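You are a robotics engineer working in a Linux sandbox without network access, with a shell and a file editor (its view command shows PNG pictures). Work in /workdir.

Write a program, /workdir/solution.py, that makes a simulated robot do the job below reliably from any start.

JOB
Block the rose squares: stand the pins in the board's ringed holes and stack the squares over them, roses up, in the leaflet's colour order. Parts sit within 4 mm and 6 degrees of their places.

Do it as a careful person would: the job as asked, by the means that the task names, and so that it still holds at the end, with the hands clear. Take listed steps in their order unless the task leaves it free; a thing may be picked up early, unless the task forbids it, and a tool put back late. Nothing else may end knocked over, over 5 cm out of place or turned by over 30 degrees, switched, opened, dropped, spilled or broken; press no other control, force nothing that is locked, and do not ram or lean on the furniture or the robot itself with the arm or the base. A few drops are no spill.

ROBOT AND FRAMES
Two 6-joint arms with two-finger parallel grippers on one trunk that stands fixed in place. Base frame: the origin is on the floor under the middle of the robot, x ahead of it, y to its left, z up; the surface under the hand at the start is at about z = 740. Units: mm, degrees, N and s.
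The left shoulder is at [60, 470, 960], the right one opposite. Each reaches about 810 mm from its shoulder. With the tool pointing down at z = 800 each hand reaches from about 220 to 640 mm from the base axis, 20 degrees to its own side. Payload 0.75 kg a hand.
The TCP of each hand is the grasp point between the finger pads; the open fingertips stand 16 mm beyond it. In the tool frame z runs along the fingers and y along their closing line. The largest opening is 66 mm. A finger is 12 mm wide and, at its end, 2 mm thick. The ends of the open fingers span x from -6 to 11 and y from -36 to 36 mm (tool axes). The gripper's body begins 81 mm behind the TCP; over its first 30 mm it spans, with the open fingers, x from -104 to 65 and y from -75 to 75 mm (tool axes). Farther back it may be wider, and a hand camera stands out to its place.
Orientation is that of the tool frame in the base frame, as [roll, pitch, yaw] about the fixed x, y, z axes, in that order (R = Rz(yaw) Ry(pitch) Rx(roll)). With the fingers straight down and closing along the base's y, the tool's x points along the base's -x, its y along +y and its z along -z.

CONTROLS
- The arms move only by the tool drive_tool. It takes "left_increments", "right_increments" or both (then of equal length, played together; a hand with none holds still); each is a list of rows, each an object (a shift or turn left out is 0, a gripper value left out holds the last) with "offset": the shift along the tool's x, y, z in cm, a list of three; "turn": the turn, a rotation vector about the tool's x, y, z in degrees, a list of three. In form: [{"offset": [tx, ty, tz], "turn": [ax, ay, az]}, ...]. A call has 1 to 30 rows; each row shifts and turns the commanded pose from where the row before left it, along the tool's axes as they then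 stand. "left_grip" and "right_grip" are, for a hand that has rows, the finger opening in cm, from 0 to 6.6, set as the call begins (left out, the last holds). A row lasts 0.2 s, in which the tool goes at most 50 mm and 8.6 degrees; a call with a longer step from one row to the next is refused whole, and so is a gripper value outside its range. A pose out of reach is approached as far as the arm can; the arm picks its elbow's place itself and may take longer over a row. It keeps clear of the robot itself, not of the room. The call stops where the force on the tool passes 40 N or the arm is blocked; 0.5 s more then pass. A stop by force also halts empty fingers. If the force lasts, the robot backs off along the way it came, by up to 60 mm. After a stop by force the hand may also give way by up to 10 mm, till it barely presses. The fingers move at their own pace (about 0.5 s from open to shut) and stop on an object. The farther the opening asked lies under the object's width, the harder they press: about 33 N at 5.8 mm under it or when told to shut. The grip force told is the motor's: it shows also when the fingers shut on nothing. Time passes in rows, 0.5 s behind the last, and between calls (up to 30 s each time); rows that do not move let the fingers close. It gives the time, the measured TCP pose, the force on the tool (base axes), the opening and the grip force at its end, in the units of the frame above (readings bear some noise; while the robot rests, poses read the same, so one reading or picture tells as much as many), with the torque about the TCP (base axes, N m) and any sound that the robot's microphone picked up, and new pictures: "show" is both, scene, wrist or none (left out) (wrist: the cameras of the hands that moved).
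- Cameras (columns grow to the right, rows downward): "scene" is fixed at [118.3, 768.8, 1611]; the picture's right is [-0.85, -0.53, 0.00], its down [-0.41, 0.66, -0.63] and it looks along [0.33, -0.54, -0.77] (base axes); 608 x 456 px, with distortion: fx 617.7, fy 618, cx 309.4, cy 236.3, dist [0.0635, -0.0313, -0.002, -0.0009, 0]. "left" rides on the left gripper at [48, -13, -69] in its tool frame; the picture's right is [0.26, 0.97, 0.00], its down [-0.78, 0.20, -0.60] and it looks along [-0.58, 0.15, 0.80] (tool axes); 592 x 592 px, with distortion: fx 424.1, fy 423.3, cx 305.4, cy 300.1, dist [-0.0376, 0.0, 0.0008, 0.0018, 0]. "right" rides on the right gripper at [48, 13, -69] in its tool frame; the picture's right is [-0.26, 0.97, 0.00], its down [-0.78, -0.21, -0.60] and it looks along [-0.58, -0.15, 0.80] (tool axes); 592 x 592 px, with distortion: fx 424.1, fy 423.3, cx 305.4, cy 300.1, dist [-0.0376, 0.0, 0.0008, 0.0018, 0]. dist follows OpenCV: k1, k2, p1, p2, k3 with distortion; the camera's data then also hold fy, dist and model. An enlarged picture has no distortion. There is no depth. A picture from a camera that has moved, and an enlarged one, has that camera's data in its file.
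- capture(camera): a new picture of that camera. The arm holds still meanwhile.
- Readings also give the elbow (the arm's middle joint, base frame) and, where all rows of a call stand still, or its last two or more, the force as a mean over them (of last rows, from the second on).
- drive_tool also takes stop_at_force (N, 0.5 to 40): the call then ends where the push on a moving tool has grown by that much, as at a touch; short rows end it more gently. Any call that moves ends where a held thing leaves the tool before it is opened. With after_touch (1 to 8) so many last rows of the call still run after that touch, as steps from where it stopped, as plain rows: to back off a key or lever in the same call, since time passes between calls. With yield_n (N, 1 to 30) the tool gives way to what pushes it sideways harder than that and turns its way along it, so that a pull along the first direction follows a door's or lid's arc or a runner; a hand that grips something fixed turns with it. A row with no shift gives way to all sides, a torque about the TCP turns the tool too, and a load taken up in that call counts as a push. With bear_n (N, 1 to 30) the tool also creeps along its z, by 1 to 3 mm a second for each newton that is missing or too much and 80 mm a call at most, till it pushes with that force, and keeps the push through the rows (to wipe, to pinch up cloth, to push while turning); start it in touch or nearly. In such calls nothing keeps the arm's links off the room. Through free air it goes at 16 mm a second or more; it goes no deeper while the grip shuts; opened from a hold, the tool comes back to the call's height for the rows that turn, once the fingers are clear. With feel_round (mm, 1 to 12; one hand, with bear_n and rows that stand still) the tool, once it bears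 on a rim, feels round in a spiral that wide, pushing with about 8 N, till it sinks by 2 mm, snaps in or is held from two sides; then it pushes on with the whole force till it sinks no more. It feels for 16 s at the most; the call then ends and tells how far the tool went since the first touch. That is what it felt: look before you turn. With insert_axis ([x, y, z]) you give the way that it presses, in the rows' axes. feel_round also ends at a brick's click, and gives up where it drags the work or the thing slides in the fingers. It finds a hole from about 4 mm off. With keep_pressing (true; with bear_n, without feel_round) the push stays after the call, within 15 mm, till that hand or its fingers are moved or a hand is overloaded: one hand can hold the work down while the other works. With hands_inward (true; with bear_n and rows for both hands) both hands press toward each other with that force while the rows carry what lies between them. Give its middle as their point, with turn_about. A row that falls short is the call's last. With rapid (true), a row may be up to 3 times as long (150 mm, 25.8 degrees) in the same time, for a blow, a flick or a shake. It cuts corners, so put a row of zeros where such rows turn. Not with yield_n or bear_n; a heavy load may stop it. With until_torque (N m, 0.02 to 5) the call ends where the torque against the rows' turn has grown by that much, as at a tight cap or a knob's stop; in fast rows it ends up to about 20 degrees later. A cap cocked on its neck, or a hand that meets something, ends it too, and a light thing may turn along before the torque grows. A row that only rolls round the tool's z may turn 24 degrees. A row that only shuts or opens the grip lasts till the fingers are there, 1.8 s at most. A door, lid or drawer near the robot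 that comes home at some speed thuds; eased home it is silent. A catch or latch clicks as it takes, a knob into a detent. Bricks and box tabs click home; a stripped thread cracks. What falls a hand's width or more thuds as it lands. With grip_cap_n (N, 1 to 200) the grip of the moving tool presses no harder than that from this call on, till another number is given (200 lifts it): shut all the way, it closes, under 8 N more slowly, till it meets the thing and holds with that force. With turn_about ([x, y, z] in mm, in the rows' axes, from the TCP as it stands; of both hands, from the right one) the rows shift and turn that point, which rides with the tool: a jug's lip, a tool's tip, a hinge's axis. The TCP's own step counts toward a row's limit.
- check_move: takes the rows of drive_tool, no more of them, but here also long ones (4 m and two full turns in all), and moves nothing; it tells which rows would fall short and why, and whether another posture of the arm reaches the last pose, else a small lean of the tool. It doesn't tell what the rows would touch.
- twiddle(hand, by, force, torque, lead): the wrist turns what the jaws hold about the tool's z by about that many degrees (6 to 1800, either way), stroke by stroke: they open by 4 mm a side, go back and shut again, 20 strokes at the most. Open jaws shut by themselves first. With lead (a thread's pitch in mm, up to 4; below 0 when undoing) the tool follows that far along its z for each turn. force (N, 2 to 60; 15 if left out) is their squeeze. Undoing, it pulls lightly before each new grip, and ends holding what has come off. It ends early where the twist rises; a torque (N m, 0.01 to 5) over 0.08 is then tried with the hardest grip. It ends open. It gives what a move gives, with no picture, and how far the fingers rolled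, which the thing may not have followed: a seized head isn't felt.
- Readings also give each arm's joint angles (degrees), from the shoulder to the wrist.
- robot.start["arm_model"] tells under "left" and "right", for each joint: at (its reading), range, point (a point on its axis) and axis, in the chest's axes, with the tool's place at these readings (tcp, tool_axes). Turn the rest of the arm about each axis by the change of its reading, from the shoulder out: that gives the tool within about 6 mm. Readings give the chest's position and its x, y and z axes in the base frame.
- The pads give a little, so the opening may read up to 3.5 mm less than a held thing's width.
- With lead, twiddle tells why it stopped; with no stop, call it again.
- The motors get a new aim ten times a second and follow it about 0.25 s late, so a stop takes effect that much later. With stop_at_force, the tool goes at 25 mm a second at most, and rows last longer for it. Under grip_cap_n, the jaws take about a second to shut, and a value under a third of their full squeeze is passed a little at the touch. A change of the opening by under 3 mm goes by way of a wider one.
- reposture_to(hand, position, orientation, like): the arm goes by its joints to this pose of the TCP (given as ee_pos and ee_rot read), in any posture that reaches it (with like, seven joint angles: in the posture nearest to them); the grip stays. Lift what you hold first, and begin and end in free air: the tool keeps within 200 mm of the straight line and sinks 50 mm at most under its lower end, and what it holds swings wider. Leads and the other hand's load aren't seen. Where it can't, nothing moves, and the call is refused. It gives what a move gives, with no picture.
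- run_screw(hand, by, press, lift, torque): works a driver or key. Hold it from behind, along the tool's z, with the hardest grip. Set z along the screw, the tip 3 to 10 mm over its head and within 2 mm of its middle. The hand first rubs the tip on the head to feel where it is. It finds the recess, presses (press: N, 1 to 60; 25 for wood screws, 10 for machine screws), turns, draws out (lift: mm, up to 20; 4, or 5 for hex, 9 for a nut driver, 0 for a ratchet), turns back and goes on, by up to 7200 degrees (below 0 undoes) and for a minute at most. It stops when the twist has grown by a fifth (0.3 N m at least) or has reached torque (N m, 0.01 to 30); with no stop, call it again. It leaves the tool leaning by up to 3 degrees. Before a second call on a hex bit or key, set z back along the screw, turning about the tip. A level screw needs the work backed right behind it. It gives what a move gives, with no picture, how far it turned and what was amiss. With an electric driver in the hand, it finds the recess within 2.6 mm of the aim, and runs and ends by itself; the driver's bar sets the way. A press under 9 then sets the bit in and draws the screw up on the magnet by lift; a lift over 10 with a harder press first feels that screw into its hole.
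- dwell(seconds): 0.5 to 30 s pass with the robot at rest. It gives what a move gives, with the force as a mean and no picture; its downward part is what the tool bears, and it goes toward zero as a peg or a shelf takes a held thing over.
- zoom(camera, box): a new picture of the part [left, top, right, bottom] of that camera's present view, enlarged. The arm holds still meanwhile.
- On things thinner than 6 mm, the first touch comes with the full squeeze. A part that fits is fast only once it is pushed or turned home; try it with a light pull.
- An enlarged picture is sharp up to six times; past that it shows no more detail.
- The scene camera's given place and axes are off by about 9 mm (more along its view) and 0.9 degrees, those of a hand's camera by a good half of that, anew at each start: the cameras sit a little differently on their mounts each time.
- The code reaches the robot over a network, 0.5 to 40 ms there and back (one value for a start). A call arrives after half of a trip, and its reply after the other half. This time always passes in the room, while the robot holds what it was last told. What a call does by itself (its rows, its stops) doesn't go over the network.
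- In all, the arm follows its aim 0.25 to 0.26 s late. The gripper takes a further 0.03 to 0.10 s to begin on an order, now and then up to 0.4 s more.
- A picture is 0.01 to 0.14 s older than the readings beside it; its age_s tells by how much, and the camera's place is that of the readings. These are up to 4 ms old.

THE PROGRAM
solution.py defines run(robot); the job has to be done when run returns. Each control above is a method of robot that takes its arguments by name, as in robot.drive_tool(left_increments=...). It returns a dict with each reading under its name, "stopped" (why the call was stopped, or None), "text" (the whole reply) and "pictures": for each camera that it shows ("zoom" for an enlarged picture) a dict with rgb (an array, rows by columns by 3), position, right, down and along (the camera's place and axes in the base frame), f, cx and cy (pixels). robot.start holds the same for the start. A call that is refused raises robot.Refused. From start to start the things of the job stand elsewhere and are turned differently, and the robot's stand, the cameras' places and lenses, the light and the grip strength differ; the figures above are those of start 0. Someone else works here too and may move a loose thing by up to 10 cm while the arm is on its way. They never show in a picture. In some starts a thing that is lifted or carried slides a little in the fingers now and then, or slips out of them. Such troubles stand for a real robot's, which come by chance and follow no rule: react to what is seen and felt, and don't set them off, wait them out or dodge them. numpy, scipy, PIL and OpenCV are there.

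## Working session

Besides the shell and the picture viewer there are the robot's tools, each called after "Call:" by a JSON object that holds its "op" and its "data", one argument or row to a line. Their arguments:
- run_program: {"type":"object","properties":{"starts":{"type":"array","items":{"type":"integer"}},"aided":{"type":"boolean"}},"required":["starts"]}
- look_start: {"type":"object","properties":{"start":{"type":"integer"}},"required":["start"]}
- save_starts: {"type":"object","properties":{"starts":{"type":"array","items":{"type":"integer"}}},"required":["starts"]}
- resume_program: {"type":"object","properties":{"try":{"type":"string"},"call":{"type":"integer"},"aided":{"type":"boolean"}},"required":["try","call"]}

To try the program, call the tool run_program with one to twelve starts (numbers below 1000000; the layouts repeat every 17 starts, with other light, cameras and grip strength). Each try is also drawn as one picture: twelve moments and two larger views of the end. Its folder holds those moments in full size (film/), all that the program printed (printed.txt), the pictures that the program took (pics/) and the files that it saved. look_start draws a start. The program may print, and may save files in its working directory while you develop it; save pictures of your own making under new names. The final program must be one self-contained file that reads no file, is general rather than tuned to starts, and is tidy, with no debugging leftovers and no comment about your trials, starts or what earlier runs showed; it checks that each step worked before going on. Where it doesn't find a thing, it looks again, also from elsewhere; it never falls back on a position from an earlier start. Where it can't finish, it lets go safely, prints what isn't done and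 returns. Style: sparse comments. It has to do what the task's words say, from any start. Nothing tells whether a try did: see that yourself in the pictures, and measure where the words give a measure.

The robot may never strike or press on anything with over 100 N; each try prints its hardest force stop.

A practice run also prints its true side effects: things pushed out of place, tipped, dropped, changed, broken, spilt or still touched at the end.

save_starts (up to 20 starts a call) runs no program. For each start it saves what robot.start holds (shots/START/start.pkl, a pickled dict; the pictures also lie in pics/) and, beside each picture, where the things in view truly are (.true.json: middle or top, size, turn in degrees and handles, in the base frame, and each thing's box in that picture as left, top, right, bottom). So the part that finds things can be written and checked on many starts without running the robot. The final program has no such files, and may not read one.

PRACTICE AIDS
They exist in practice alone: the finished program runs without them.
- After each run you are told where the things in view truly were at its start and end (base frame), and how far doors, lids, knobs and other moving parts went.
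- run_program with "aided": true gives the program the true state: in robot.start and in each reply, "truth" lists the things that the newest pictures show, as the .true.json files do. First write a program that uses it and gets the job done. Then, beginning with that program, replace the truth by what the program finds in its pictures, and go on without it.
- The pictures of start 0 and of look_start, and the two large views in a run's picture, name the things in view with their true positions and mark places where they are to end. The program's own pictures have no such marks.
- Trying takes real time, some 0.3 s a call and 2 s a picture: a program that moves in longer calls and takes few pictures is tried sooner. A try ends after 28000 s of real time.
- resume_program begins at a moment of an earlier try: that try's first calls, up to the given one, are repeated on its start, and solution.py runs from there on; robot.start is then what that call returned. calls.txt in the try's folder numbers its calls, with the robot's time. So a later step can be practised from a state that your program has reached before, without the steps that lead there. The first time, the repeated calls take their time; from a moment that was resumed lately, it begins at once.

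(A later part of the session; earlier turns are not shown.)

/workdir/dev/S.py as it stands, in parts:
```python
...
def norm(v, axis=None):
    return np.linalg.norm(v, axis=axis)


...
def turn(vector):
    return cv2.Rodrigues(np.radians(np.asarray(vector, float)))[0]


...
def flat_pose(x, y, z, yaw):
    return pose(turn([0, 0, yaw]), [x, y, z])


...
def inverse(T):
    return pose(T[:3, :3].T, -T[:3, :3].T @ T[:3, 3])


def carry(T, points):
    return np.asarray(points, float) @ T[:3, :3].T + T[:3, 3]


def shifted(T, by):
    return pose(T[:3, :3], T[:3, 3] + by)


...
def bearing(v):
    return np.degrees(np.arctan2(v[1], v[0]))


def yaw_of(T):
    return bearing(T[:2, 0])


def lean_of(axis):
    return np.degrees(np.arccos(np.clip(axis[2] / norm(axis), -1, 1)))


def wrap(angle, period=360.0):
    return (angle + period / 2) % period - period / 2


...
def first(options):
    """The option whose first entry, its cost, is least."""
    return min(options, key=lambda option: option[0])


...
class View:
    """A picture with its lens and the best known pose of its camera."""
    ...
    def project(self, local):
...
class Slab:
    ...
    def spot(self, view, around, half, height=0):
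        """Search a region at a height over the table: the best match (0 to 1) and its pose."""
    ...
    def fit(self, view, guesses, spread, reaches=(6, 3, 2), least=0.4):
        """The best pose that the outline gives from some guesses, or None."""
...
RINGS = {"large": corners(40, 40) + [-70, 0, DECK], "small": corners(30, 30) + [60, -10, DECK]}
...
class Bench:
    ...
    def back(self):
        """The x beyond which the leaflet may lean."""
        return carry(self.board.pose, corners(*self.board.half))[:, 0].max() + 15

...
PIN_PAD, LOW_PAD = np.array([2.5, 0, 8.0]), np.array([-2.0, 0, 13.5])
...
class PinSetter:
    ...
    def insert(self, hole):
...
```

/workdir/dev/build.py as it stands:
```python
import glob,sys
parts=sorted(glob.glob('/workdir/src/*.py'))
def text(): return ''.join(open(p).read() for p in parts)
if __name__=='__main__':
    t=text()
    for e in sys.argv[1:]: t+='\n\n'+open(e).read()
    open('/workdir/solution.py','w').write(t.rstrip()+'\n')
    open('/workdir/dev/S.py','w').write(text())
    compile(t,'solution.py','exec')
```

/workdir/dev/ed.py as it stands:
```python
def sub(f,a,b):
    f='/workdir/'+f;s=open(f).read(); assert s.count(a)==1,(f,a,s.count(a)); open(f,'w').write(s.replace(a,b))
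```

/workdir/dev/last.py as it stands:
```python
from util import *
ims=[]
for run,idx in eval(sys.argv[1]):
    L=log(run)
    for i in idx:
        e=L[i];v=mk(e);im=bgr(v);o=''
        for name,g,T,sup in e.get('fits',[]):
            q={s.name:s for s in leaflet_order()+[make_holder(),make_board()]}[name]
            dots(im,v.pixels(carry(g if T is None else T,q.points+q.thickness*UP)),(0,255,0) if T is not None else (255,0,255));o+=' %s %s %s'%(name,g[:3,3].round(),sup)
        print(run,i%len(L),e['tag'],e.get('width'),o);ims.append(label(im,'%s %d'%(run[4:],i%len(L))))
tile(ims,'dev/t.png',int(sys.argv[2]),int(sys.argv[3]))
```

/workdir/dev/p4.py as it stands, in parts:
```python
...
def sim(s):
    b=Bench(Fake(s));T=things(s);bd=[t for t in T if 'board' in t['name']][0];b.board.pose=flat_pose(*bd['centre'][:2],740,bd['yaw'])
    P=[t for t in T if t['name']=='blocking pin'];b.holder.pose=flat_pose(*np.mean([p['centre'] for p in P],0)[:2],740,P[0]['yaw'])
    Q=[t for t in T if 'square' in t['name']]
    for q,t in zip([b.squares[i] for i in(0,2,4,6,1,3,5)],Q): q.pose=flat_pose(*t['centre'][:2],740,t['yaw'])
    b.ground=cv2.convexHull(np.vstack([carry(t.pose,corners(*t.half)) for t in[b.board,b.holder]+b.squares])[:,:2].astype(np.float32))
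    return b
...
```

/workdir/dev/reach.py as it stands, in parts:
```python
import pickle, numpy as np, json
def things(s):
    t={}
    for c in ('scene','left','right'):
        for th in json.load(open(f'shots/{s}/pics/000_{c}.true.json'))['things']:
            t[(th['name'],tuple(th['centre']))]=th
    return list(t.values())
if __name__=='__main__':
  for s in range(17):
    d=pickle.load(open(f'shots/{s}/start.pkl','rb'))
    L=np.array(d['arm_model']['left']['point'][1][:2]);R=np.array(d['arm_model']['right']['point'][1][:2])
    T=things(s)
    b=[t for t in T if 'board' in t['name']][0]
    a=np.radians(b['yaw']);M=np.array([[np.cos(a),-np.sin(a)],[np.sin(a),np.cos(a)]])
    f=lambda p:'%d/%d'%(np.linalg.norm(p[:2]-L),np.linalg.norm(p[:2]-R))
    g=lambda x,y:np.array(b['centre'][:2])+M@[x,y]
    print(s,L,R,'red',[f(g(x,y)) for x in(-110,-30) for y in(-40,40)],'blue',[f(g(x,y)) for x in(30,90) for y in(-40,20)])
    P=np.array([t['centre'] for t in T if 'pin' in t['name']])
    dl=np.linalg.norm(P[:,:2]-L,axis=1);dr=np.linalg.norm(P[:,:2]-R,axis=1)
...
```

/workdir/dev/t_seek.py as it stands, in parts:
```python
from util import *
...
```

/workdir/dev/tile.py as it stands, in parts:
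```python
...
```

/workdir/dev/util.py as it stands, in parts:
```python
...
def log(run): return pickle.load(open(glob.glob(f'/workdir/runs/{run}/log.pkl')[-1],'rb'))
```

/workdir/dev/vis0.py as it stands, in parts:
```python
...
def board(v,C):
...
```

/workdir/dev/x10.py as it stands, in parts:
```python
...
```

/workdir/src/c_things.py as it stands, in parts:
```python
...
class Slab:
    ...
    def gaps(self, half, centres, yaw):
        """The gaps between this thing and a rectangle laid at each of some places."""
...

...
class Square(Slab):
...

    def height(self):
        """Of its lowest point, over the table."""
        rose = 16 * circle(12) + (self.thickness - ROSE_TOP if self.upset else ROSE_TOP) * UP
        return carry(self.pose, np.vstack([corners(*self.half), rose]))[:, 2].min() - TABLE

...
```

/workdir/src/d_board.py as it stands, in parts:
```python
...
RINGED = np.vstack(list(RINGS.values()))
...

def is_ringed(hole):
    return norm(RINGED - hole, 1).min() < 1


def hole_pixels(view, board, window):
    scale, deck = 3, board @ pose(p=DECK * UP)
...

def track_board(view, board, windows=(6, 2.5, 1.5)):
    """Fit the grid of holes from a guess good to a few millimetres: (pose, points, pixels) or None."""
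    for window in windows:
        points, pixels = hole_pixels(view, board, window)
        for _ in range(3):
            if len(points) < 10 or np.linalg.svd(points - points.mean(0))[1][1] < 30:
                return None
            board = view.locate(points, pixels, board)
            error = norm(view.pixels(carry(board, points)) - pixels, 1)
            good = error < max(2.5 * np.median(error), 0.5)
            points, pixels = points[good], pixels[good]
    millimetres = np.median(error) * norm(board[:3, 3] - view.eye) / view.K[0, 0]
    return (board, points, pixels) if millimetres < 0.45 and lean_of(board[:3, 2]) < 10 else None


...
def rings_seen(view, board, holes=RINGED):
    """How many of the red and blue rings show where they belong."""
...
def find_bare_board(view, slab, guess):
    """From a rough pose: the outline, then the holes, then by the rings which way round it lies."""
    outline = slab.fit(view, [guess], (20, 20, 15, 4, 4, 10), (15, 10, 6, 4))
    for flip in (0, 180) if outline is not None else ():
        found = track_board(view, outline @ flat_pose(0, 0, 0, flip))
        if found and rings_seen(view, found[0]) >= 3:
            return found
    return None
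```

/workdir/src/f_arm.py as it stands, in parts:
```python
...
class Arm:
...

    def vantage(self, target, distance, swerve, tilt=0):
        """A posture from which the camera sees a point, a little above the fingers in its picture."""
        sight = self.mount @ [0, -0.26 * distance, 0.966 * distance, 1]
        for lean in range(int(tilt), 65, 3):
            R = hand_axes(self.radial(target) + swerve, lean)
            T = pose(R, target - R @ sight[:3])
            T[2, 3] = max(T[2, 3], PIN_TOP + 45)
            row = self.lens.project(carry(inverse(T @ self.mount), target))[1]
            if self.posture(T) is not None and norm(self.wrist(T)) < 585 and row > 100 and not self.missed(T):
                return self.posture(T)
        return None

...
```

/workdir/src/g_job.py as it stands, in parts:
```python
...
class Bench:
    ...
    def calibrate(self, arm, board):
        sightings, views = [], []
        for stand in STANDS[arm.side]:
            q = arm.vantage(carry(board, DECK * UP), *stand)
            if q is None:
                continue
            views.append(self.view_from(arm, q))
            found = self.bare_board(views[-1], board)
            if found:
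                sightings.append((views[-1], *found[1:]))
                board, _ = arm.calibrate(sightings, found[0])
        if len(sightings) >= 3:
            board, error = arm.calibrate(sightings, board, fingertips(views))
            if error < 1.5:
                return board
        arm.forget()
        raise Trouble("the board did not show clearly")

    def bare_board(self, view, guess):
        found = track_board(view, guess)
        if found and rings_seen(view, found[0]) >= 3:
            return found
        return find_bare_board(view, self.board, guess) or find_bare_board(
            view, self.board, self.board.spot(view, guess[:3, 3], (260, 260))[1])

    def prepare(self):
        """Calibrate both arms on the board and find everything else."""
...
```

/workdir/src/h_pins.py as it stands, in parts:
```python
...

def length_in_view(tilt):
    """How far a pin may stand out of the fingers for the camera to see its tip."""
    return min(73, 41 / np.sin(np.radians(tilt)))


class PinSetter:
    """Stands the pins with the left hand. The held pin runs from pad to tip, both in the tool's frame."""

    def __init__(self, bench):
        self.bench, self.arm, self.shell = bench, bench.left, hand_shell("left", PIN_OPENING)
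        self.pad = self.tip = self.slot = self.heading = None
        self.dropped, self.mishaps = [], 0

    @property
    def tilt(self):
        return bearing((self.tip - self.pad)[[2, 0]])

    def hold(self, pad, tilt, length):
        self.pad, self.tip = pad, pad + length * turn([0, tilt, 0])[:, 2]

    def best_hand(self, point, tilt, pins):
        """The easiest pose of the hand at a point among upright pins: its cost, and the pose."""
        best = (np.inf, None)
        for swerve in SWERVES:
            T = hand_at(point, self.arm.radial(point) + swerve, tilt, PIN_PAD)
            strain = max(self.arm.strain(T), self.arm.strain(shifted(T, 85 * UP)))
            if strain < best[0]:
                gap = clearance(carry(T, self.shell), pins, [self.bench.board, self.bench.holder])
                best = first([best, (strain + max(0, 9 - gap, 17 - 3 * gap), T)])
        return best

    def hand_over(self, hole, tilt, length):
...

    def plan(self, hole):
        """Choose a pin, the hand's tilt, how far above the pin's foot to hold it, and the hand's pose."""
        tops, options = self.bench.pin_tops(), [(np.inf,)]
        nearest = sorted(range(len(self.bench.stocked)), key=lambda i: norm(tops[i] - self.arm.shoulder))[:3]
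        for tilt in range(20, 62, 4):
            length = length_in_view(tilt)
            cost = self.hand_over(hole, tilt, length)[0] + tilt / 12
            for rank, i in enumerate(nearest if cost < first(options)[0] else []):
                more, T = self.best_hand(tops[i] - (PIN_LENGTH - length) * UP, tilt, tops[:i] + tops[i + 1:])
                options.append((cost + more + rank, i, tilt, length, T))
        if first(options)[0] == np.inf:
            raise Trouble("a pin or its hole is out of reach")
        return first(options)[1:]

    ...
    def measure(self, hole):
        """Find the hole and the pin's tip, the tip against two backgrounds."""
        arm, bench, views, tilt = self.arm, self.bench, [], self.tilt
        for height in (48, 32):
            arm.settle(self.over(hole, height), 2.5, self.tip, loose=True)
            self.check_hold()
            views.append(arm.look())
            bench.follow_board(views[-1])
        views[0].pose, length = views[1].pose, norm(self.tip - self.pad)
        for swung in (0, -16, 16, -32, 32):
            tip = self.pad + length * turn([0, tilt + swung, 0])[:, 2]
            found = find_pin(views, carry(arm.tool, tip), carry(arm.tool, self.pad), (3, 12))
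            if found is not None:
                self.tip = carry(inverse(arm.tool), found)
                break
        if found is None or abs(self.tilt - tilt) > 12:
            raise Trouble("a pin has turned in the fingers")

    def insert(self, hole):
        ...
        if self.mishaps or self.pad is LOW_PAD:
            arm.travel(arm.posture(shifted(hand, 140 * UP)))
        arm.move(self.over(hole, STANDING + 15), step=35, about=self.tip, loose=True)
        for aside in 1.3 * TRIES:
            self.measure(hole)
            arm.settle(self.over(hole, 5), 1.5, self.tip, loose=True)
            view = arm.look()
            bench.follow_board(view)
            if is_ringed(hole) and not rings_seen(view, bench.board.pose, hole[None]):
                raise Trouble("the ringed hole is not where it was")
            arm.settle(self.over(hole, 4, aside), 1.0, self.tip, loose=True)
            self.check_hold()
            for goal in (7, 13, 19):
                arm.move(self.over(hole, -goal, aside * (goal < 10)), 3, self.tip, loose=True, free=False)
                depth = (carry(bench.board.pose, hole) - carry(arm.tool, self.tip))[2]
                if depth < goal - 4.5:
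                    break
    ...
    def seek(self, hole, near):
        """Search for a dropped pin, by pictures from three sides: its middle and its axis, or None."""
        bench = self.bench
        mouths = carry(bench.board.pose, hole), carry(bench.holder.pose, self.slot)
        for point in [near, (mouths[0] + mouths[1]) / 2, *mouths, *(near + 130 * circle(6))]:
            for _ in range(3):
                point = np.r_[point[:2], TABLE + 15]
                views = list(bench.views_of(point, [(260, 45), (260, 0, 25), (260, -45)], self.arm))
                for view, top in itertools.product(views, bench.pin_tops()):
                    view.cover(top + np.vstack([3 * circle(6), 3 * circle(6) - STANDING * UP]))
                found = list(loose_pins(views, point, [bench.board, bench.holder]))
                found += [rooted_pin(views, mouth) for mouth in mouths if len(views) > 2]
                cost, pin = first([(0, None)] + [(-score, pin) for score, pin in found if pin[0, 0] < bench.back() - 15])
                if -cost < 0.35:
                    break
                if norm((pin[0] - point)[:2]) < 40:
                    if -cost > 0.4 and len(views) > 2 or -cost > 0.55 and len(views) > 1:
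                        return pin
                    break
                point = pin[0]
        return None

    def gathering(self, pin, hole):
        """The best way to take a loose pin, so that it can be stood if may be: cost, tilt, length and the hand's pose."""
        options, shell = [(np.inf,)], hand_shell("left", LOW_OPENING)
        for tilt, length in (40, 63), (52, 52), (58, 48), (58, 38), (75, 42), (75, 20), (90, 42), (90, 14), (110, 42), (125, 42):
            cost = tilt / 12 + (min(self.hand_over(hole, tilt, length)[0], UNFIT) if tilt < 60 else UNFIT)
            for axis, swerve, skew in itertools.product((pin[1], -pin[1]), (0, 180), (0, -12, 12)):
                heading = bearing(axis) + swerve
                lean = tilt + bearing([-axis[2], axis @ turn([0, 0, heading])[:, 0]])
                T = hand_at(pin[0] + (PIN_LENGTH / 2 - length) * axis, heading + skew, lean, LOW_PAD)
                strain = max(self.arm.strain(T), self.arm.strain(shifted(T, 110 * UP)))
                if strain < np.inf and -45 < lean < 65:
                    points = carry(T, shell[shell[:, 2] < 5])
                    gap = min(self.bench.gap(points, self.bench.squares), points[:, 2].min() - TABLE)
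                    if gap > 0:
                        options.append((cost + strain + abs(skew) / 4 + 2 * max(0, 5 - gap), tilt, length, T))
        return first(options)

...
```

```bash
cd /workdir && python3 - <<'E'
import sys; sys.path.insert(0,'dev')
from ed import sub
sub('src/d_board.py','''def track_board(view, board, windows=(6, 2.5, 1.5)):
    """Fit the grid of holes from a guess good to a few millimetres: (pose, points, pixels) or None."""
    for window in windows:''','''def track_board(view, board):
    """Fit the grid of holes from a guess good to a few millimetres: (pose, points, pixels) or None."""
    for window in (6, 2.5, 1.5):''')
sub('src/d_board.py','''    return (board, points, pixels) if millimetres < 0.45 and lean_of(board[:3, 2]) < 10 else None
''','''    fits = len(points) > 24 and millimetres < 0.45 and lean_of(board[:3, 2]) < 12
    return (board, points, pixels) if fits and rings_seen(view, board) >= 3 else None
''')
sub('src/d_board.py','''    """From a rough pose: the outline, then the holes, then by the rings which way round it lies."""
    outline = slab.fit(view, [guess], (20, 20, 15, 4, 4, 10), (15, 10, 6, 4))
    for flip in (0, 180) if outline is not None else ():
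        found = track_board(view, outline @ flat_pose(0, 0, 0, flip))
        if found and rings_seen(view, found[0]) >= 3:
            return found
    return None
''','''    """As track_board, but from a rough place. To an uncalibrated arm the board may seem higher or lower than it is."""
    found = track_board(view, guess)
    for height in (0, 25, 50, -25):
        if not found:
            guesses = slab.spot(view, guess[:3, 3], (260, 260), height)[1:]
            outline = slab.fit(view, guesses, (20, 20, 15, 4, 4, 10), (15, 10, 6, 4))
            if outline is not None:
                found = track_board(view, outline) or track_board(view, outline @ flat_pose(0, 0, 0, 180))
    return found
''')
sub('src/g_job.py','''            found = self.bare_board(views[-1], board)
''','''            found = find_bare_board(views[-1], self.board, board)
''')
sub('src/g_job.py','''    def bare_board(self, view, guess):
        found = track_board(view, guess)
        if found and rings_seen(view, found[0]) >= 3:
            return found
        return find_bare_board(view, self.board, guess) or find_bare_board(
            view, self.board, self.board.spot(view, guess[:3, 3], (260, 260))[1])

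''','')
E
python3 dev/build.py; python3 dev/last.py "[('035_start38',[49,50,51,53,54,56,57,58,101,102,103,104])]" 4 320 >/dev/null; python3 - <<'E'
import sys; sys.path.insert(0,'dev')
from util import *
L=log('035_start38')
for i in list(range(48,60))+[80,100,104,105,108]: print(i,L[i]['width'],L[i]['tip'],L[i]['tool'][:3,3].round(),[ (t['centre'],t['tilt']) for t in L[i]['truth'] if t['name']=='blocking pin' and abs(t['centre'][2]-789)>3])
E
```

```text
48 20.1 None [370. 112. 862.] []
49 3.6 None [371. 110. 855.] [([369.0, 103.0, 818.0], 1)]
50 3.6 [40.94  0.   69.52] [613. 100. 893.] [([610.0, 89.0, 856.0], 1)]
51 3.6 [40.94  0.   69.52] [612. 100. 880.] [([609.0, 89.0, 843.0], 1)]
52 65.9 [40.94  0.   69.52] [463.  51. 939.] [([302.0, 464.0, 1000.0], 30)]
53 3.6 [40.94  0.   69.52] [612. 100. 894.] [([608.0, 89.0, 857.0], 1)]
54 3.6 [40.94  0.   69.52] [612. 101. 878.] [([609.0, 90.0, 842.0], 1)]
55 65.5 None [ 506.  201. 1007.] [([353.0, 373.0, 742.0], 90)]
56 65.5 None [346. 335. 935.] [([353.0, 373.0, 742.0], 90)]
57 65.5 None [259. 393. 896.] [([353.0, 373.0, 742.0], 90)]
58 65.5 None [342. 414. 934.] [([353.0, 373.0, 742.0], 90)]
59 65.5 None [506. 375. 934.] [([353.0, 373.0, 742.0], 90)]
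80 65.5 None [580. 357. 934.] [([353.0, 373.0, 742.0], 90)]
100 65.9 None [215. 229. 874.] [([353.0, 373.0, 742.0], 90)]
104 65.5 None [311. 418. 934.] [([353.0, 373.0, 742.0], 90)]
105 65.9 None [ 504.  201. 1008.] [([374.0, 278.0, 742.0], 90)]
108 65.9 None [311. 419. 934.] [([374.0, 278.0, 742.0], 90)]
```

View /workdir/dev/t.png

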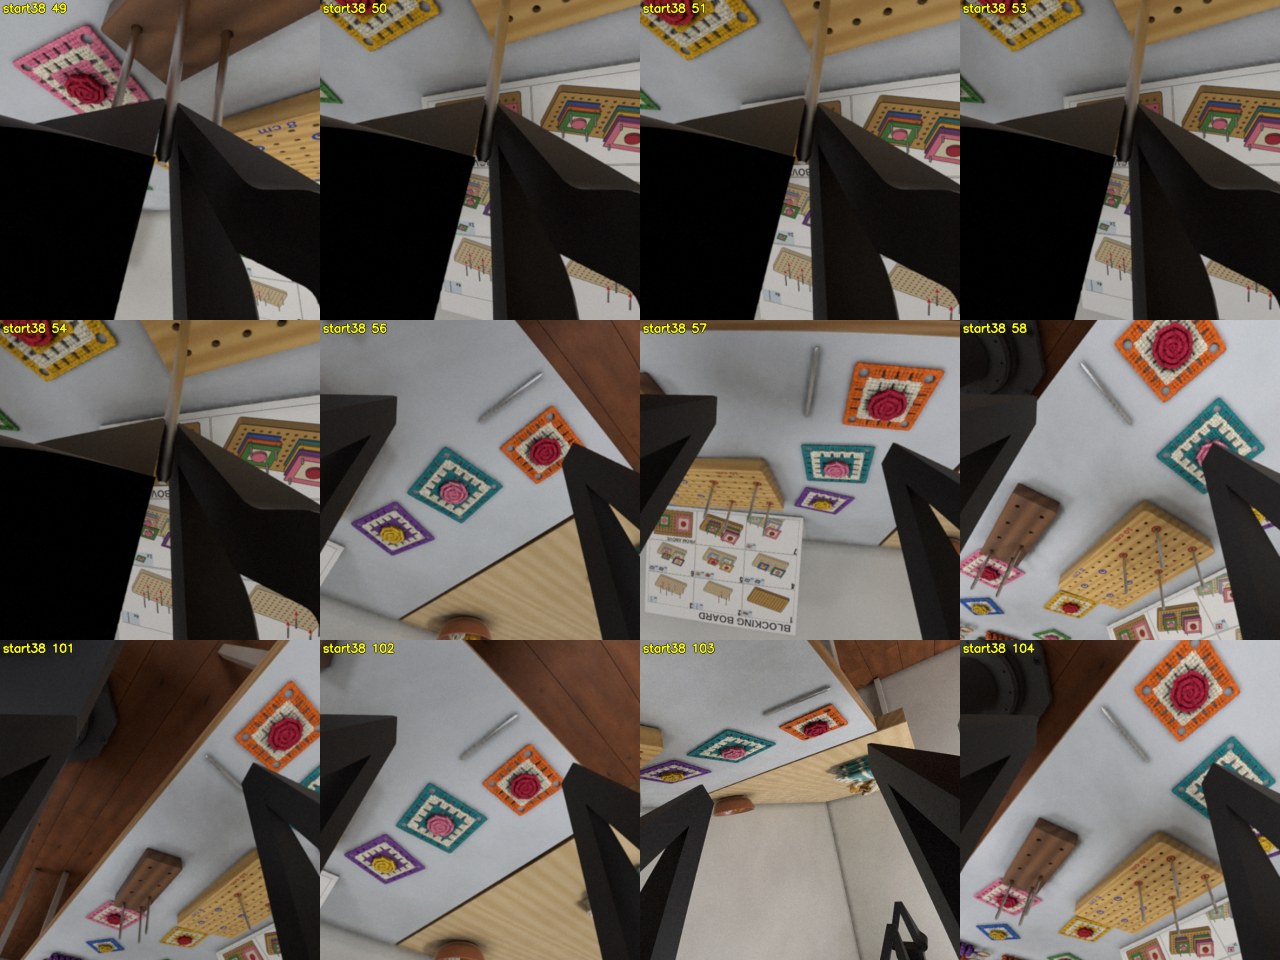

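```bash
cd /workdir && python3 dev/t_seek.py "[('035_start38',[56,102])]"; python3 - <<'E'
import sys; sys.path.insert(0,'dev')
from util import *
import re
for d in sorted(glob.glob('runs/035_*')):
    L=log(d.split('/')[-1]);o=[];seen=set()
    for e in L:
        if e.get('tip') is not None and e['side']=='left' and e['width']<6:
            v=View.__new__(View);v.__dict__.update(e);t=e['tip']
            if abs(t[1])<1e-9 and tuple(t) not in seen:
                seen.add(tuple(t));r=v.project(carry(inverse(e['mount']),t));p=t-PIN_PAD
                o.append('t%.0f l%.0f r%.0f'%(bearing(p[[2,0]]),norm(p),r[1]))
    print(d[-2:],L[20]['mount'][:3,3].round(),'f%.0f cy%.0f'%(L[20]['K'][0,0],L[20]['K'][1,2]),' | '.join(o[:9]))
E
```

```text
035_start38 56 [353. 373. 742.] [385. 375. 756.]
   0.58 [536. 423. 743.] [-0.06  1.   -0.  ] [0.75 0.92 0.09]
   0.55 [484. 440. 743.] [ 1.    0.08 -0.01] [0.49 0.68 0.49]
   0.48 [352. 380. 741.] [-0.99  0.13 -0.02] [0.55 0.44 0.53]
035_start38 102 [353. 373. 742.] [353. 377. 755.]
   0.59 [351. 380. 742.] [-0.99  0.13 -0.  ] [0.47 1.   0.35]
   0.43 [496. 461. 746.] [ 1.    0.09 -0.03] [0.57 0.89 0.  ]
   0.37 [446. 405. 746.] [ 0.03  1.   -0.08] [0.29 0.79 0.14]
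34 [ 53. -14. -72.] f424 cy300 t36 l69 r44 | t24 l73 r79 | t20 l74 r92 | t19 l72 r98 | t20 l73 r93 | t20 l73 r93 | t20 l73 r93 | t20 l73 r94 | t20 l72 r95
35 [ 47. -13. -68.] f424 cy300 t20 l73 r81 | t20 l73 r81 | t20 l74 r80 | t20 l72 r83 | t20 l73 r82 | t20 l73 r83 | t22 l73 r72 | t25 l73 r64 | t28 l73 r51
36 [ 51.  -6. -69.] f424 cy300 t20 l73 r89 | t20 l73 r89 | t20 l73 r88 | t20 l72 r90 | t36 l71 r32 | t24 l73 r74 | t24 l73 r74 | t24 l73 r74 | t20 l72 r90
37 [ 46.  11. -66.] f424 cy300 t20 l71 r97 | t20 l73 r95 | t20 l73 r95 | t20 l74 r92 | t36 l70 r43 | t28 l73 r66 | t24 l73 r80 | t20 l72 r96
38 [ 38. -11. -62.] f424 cy300 t20 l74 r44 | t20 l73 r45 | t20 l74 r44 | t20 l73 r45 | t32 l73 r-9 | t47 l38 r53 | t46 l34 r70 | t24 l74 r27 | t20 l74 r44
39 [ 47.  13. -68.] f424 cy300 
40 [ 51. -15. -65.] f424 cy300 t40 l65 r43 | t32 l72 r53 | t24 l72 r84 | t22 l70 r94 | t20 l74 r96 | t52 l52 r56 | t44 l58 r52 | t44 l58 r54 | t32 l73 r51
41 [ 52.  -8. -74.] f424 cy300 t20 l73 r83 | t20 l73 r84 | t20 l73 r84 | t20 l72 r85 | t20 l72 r85 | t20 l73 r84 | t20 l74 r83 | t20 l73 r84 | t20 l71 r86
42 [ 46.  10. -65.] f424 cy300 t20 l73 r62 | t20 l74 r58 | t20 l73 r63 | t20 l71 r65 | t18 l73 r71 | t20 l72 r64 | t32 l72 r13 | t30 l74 r17 | t24 l72 r47
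44 [ 47.  -9. -71.] f424 cy300 t20 l73 r68 | t20 l73 r68 | t20 l73 r68 | t20 l72 r70 | t20 l73 r68 | t20 l72 r70 | t20 l74 r67 | t20 l74 r67
45 [ 46. -10. -64.] f424 cy300 t20 l73 r79 | t20 l73 r79 | t20 l74 r78 | t20 l73 r78 | t28 l74 r45 | t20 l72 r80 | t18 l71 r89 | t20 l73 r78 | t20 l74 r78
46 [ 54. -13. -65.] f424 cy300 t20 l72 r105 | t20 l71 r105 | t20 l74 r100 | t20 l73 r101 | t20 l74 r101 | t24 l72 r89 | t20 l72 r104 | t20 l73 r102 | t20 l73 r102
```

```bash
cd /workdir && python3 - <<'E'
import sys; sys.path.insert(0,'dev')
from ed import sub
sub('src/h_pins.py','''def length_in_view(tilt):
    """How far a pin may stand out of the fingers for the camera to see its tip."""
    return min(73, 41 / np.sin(np.radians(tilt)))


''','')
sub('src/h_pins.py','''    def best_hand(self, point, tilt, pins):''','''    def length_in_view(self, tilt):
        """How far a pin may stand out of the fingers for the camera to see its tip."""
        lengths = np.arange(73, 25, -1)
        tips = carry(inverse(self.arm.mount), PIN_PAD + np.outer(lengths, turn([0, tilt, 0])[:, 2]))
        return lengths[np.argmax(self.arm.lens.project(tips)[:, 1] > 40)]

    def best_hand(self, point, tilt, pins):''')
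sub('src/h_pins.py','''            length = length_in_view(tilt)
            cost = self.hand_over(hole, tilt, length)[0] + tilt / 12
''','''            length = self.length_in_view(tilt)
            cost = self.hand_over(hole, tilt, length)[0] + tilt / 12
''')
sub('src/h_pins.py','''        for tilt, length in (40, 63), (52, 52), (58, 48), (58, 38), (75, 42), (75, 20), (90, 42), (90, 14), (110, 42), (125, 42):
''','''        grasps = [(tilt, self.length_in_view(tilt) - less) for tilt, less in ((40, 2), (52, 2), (58, 2), (58, 12))]
        for tilt, length in grasps + [(75, 42), (75, 20), (90, 42), (90, 14), (110, 42), (125, 42)]:
''')
sub('src/h_pins.py','''                cost, pin = first([(0, None)] + [(-score, pin) for score, pin in found if pin[0, 0] < bench.back() - 15])
''','''                cost, pin = first([(0, None)] + [(-score, pin) for score, pin in found if pin[0, 0] < bench.back() - 15
                                                 and not any(square.has_band(*pin) for square in bench.squares)])
''')
sub('src/c_things.py','''    def height(self):''','''    def has_band(self, point, way):
        """Whether a stripe through a point may be just one of its own bands."""
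        return self.gaps(np.zeros(2), point[None, :2], 0)[0] < 5 and abs(wrap(bearing(way) - yaw_of(self.pose), 90)) < 10

    def height(self):''')
E
python3 dev/build.py; cat > dev/p11.py <<'E'
from p4 import *
for s in eval(sys.argv[1]):
  for d in ([0,0,0],[-11,0,8]):
    b=sim(s);b.left.mount=shifted(b.left.mount,d)
    p=PinSetter(b);o=['%2d'%s]
    for k in RINGS:
        for hole in sorted(RINGS[k],key=lambda h:-norm(carry(b.board.pose,h)-b.left.shoulder)):
            try:
                i,tilt,length,T=p.plan(hole);c,H=p.hand_over(hole,tilt,length);b.stocked.pop(i)
                o.append('t%d l%d c%.0f|'%(tilt,length,c))
            except Trouble as e: o.append('FAIL|')
            b.standing.append(hole)
    print(' '.join(o),flush=True)
E
python3 dev/p11.py "[0,4,6,15]"
```

```text
 0 t32 l68 c2| t24 l73 c1| t20 l73 c0| t20 l73 c0| t20 l73 c0| t20 l73 c0| t20 l73 c0| t20 l73 c0|
 0 t32 l51 c1| t24 l63 c0| t20 l73 c0| t20 l73 c0| t20 l73 c0| t20 l73 c0| t20 l73 c0| t20 l73 c0|
 4 t20 l73 c0| t20 l73 c0| t20 l73 c0| t20 l73 c0| t32 l69 c1| t24 l73 c0| t24 l73 c0| t20 l73 c0|
 4 t20 l73 c0| t20 l73 c0| t20 l73 c0| t20 l73 c0| t32 l52 c0| t24 l64 c0| t24 l64 c0| t20 l73 c0|
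 6 t40 l59 c1| t32 l69 c0| t24 l73 c0| t20 l73 c0| t60 l46 c22| t48 l52 c0| t44 l55 c0| t36 l63 c0|
 6 t40 l44 c1| t32 l52 c0| t24 l65 c0| t20 l73 c0| FAIL| t40 l44 c4| t44 l41 c0| t32 l52 c0|
15 t44 l54 c1| t40 l58 c0| t28 l73 c0| t20 l73 c0| t52 l49 c3| t48 l51 c0| t40 l58 c0| t32 l68 c0|
15 t44 l41 c1| t36 l47 c2| t28 l56 c0| t20 l73 c0| t56 l35 c23| t40 l43 c4| t40 l43 c0| t32 l51 c0|
```

```bash
cd /workdir && python3 - <<'E'
import sys; sys.path.insert(0,'dev')
from util import *
D=[]
for d in sorted(glob.glob('runs/035_*'))+sorted(glob.glob('runs/027_*')):
    L=log(d.split('/')[-1]);o=[]
    for a,b,c in zip(L,L[2:],L[3:]):
        if a.get('tip') is not None and b.get('tip') is not None and a['width']<6 and b['width']<6 and a['tip'][1]==0 and b['tip'][1]!=0:
            p=a['tip']-PIN_PAD;t=bearing(p[[2,0]]);e=b['tip']-a['tip'];x=e@turn([0,t,0])[:,0];D.append([t,x,e[1]]);o.append('%.0f:%.1f,%.1f'%(t,x,e[1]))
    print(d[5:],*o[:8])
D=np.array(D);print(D.mean(0),D.std(0))
E
```

```text
035_start34 36:-1.6,0.1 24:-0.4,0.1 20:-1.0,0.3 19:5.1,-0.2 20:-1.8,0.1 20:-1.3,-0.1 20:-0.6,-0.0 20:-0.8,0.0
035_start35 20:-0.0,-0.0 20:-0.3,0.3 20:-0.2,-0.1 20:-0.4,0.1 20:3.5,0.1 22:2.7,0.1 25:2.1,0.1 28:-1.4,0.2
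035_start36 20:-1.5,-0.0 20:-0.8,0.0 20:-1.0,0.3 20:-1.5,-0.2 36:-0.2,-0.1 24:0.6,0.0 24:0.0,0.0 20:-1.5,-0.0
035_start37 20:-2.8,0.3 20:-1.2,0.3 20:0.5,0.3 20:-0.5,0.4 36:-1.0,0.3 28:-0.8,0.2 24:-0.1,0.2 20:-1.0,0.1
035_start38 20:1.1,0.1 20:-0.5,0.4 20:-0.7,0.4 20:-1.2,0.1 46:-0.1,0.3 24:-0.5,0.6 20:-1.5,0.6 20:-0.1,0.2
035_start39
035_start40 40:0.3,0.3 32:-2.2,0.4 24:-2.3,0.8 22:2.1,0.3 20:-1.1,0.5 52:-1.9,1.3 44:-0.7,0.4 44:-0.5,1.6
035_start41 20:-1.9,-0.1 20:0.0,0.0 20:-2.1,-0.1 20:-0.8,0.0 20:-2.3,0.0 20:0.6,-0.2 20:-0.6,0.2 20:-2.3,-0.0
035_start42 20:0.6,-0.2 20:1.8,-0.1 20:-0.9,-0.4 20:-2.3,-0.2 18:2.3,0.0 20:-0.1,-0.2 32:-1.9,-0.3 30:1.0,-0.1
035_start44 20:-2.3,-0.2 20:-0.5,-0.3 20:-0.2,-0.1 20:-2.7,-0.1 20:-1.5,-0.0 20:-2.1,-0.3 20:-0.4,-0.1 20:-1.1,-0.1
035_start45 20:-0.6,0.2 20:-1.8,0.1 20:-0.2,0.1 20:-0.8,0.0 28:-0.8,0.0 20:-2.0,0.1 18:2.0,-0.1 20:1.3,0.3
035_start46 20:-0.6,0.2 20:-2.4,0.2 20:0.6,0.0 20:3.9,-0.2 20:1.0,-0.1 24:-1.6,0.0 20:-0.6,0.2 20:1.1,0.1
027_start11 20:-1.8,0.3 20:-0.7,-0.2 20:-0.8,0.0 20:-1.5,-0.0 28:-1.5,-0.0 20:-2.5,0.0 20:-0.6,0.2 20:1.0,-0.1
027_start12 20:0.6,-0.2 20:-1.2,0.1 20:0.6,0.0 20:1.2,-0.1 24:-1.2,0.1 20:0.1,0.2 20:-0.3,0.3 20:0.1,0.2
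027_start13 20:-1.8,0.1 20:0.6,0.0 20:1.1,0.1 20:1.8,0.3 28:-0.3,0.3 20:-0.3,0.3 20:-1.5,0.4 20:0.6,0.5
027_start14 28:-0.6,-0.0 20:-2.7,-0.1 20:-1.6,0.0 20:-1.5,-0.0 44:-0.0,0.6 32:-1.5,-0.2 32:-0.4,-0.1 24:-1.1,-0.1
027_start15 44:-1.4,0.2 36:-1.3,0.6 24:-0.5,0.4 20:-1.1,0.7 52:-1.5,-0.5 44:-0.9,0.3 43:1.5,0.1 36:-1.0,0.3
027_start16 24:-0.4,0.1 20:-0.8,0.0 20:1.3,0.3 20:-1.4,0.2 40:-1.9,-0.0 32:-1.4,0.2 32:-1.2,0.3 20:-0.3,0.3
027_start2 20:-1.2,0.3 20:-1.9,-0.1 20:-1.2,0.3 20:1.0,-0.1 36:-1.0,0.3 24:-0.8,0.2 24:-1.2,0.3 20:-0.8,0.2
027_start6 40:-2.2,0.5 32:-0.3,0.3 24:-1.4,0.2 20:-1.2,0.3 52:-1.4,0.3 44:-1.0,0.3 44:-0.9,1.1 32:-0.5,0.5
027_start8 20:-0.4,-0.5 20:-1.1,-0.1 20:-1.1,-0.1 20:1.4,-0.2 32:-1.3,-0.0 24:-0.2,-0.1 20:0.6,0.0 20:0.4,-0.1
[24.3  -0.53  0.13] [7.76 1.31 0.28]
```

```bash
cd /workdir && python3 - <<'E'
import sys; sys.path.insert(0,'dev')
from ed import sub
sub('src/h_pins.py','''        tips = carry(inverse(self.arm.mount), PIN_PAD + np.outer(lengths, turn([0, tilt, 0])[:, 2]))
        return lengths[np.argmax(self.arm.lens.project(tips)[:, 1] > 40)]
''','''        return lengths[np.argmax(self.arm.row_of(PIN_PAD + np.outer(lengths, turn([0, tilt, 0])[:, 2])) > 35)]
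''')
sub('src/h_pins.py','''        for tilt in range(20, 62, 4):
            length = self.length_in_view(tilt)
            cost = self.hand_over(hole, tilt, length)[0] + tilt / 12
''','''        for blind, tilt in itertools.product((False, True), range(20, 62, 4)):
            length = min(73, 43 / np.sin(np.radians(tilt))) if blind else self.length_in_view(tilt)
            cost = self.hand_over(hole, tilt, length)[0] + tilt / 12 + 8 * blind
''')
sub('src/h_pins.py','''    def hold(self, pad, tilt, length):''','''    @property
    def tip_shows(self):
        return self.arm.row_of(self.tip) > 14

    def hold(self, pad, tilt, length):''')
sub('src/h_pins.py','''        views[0].pose, length = views[1].pose, norm(self.tip - self.pad)
''','''        if not self.tip_shows:
            return
        views[0].pose, length = views[1].pose, norm(self.tip - self.pad)
''')
sub('src/h_pins.py','''            if is_ringed(hole) and not rings_seen(view, bench.board.pose, hole[None]):''','''            if self.tip_shows and not rings_seen(view, bench.board.pose, hole[None]):''')
sub('src/d_board.py','''def is_ringed(hole):
    return norm(RINGED - hole, 1).min() < 1


''','')
sub('src/f_arm.py','''    def vantage(self,''','''    def row_of(self, points):
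        """The picture's row for points in the tool's frame."""
        return self.lens.project(carry(inverse(self.mount), points))[..., 1]

    def vantage(self,''')
sub('src/f_arm.py','''            row = self.lens.project(carry(inverse(T @ self.mount), target))[1]
''','''            row = self.row_of(carry(inverse(T), target))
''')
E
python3 dev/build.py; python3 dev/p11.py "[4,6,15]"; grep -n is_ringed src/*.py; python3 dev/build.py dev/x_common.py dev/x10.py
```

```text
 4 t20 l73 c0| t20 l73 c0| t20 l73 c0| t20 l73 c0| t32 l71 c1| t24 l73 c0| t24 l73 c0| t20 l73 c0|
 4 t20 l73 c0| t20 l73 c0| t20 l73 c0| t20 l73 c0| t32 l53 c0| t24 l67 c0| t24 l67 c0| t20 l73 c0|
 6 t40 l60 c1| t32 l71 c0| t24 l73 c0| t20 l73 c0| t56 l51 c4| t48 l53 c0| t44 l56 c1| t36 l65 c0|
 6 t40 l45 c1| t32 l54 c0| t24 l67 c0| t20 l73 c0| t56 l51 c4| t40 l45 c4| t44 l42 c0| t36 l49 c0|
15 t44 l56 c1| t40 l60 c0| t28 l73 c0| t20 l73 c0| t52 l50 c3| t48 l52 c0| t40 l60 c0| t32 l70 c0|
15 t44 l42 c1| t36 l48 c2| t28 l59 c0| t20 l73 c0| t52 l54 c3| t40 l45 c4| t40 l45 c0| t32 l53 c0|
```

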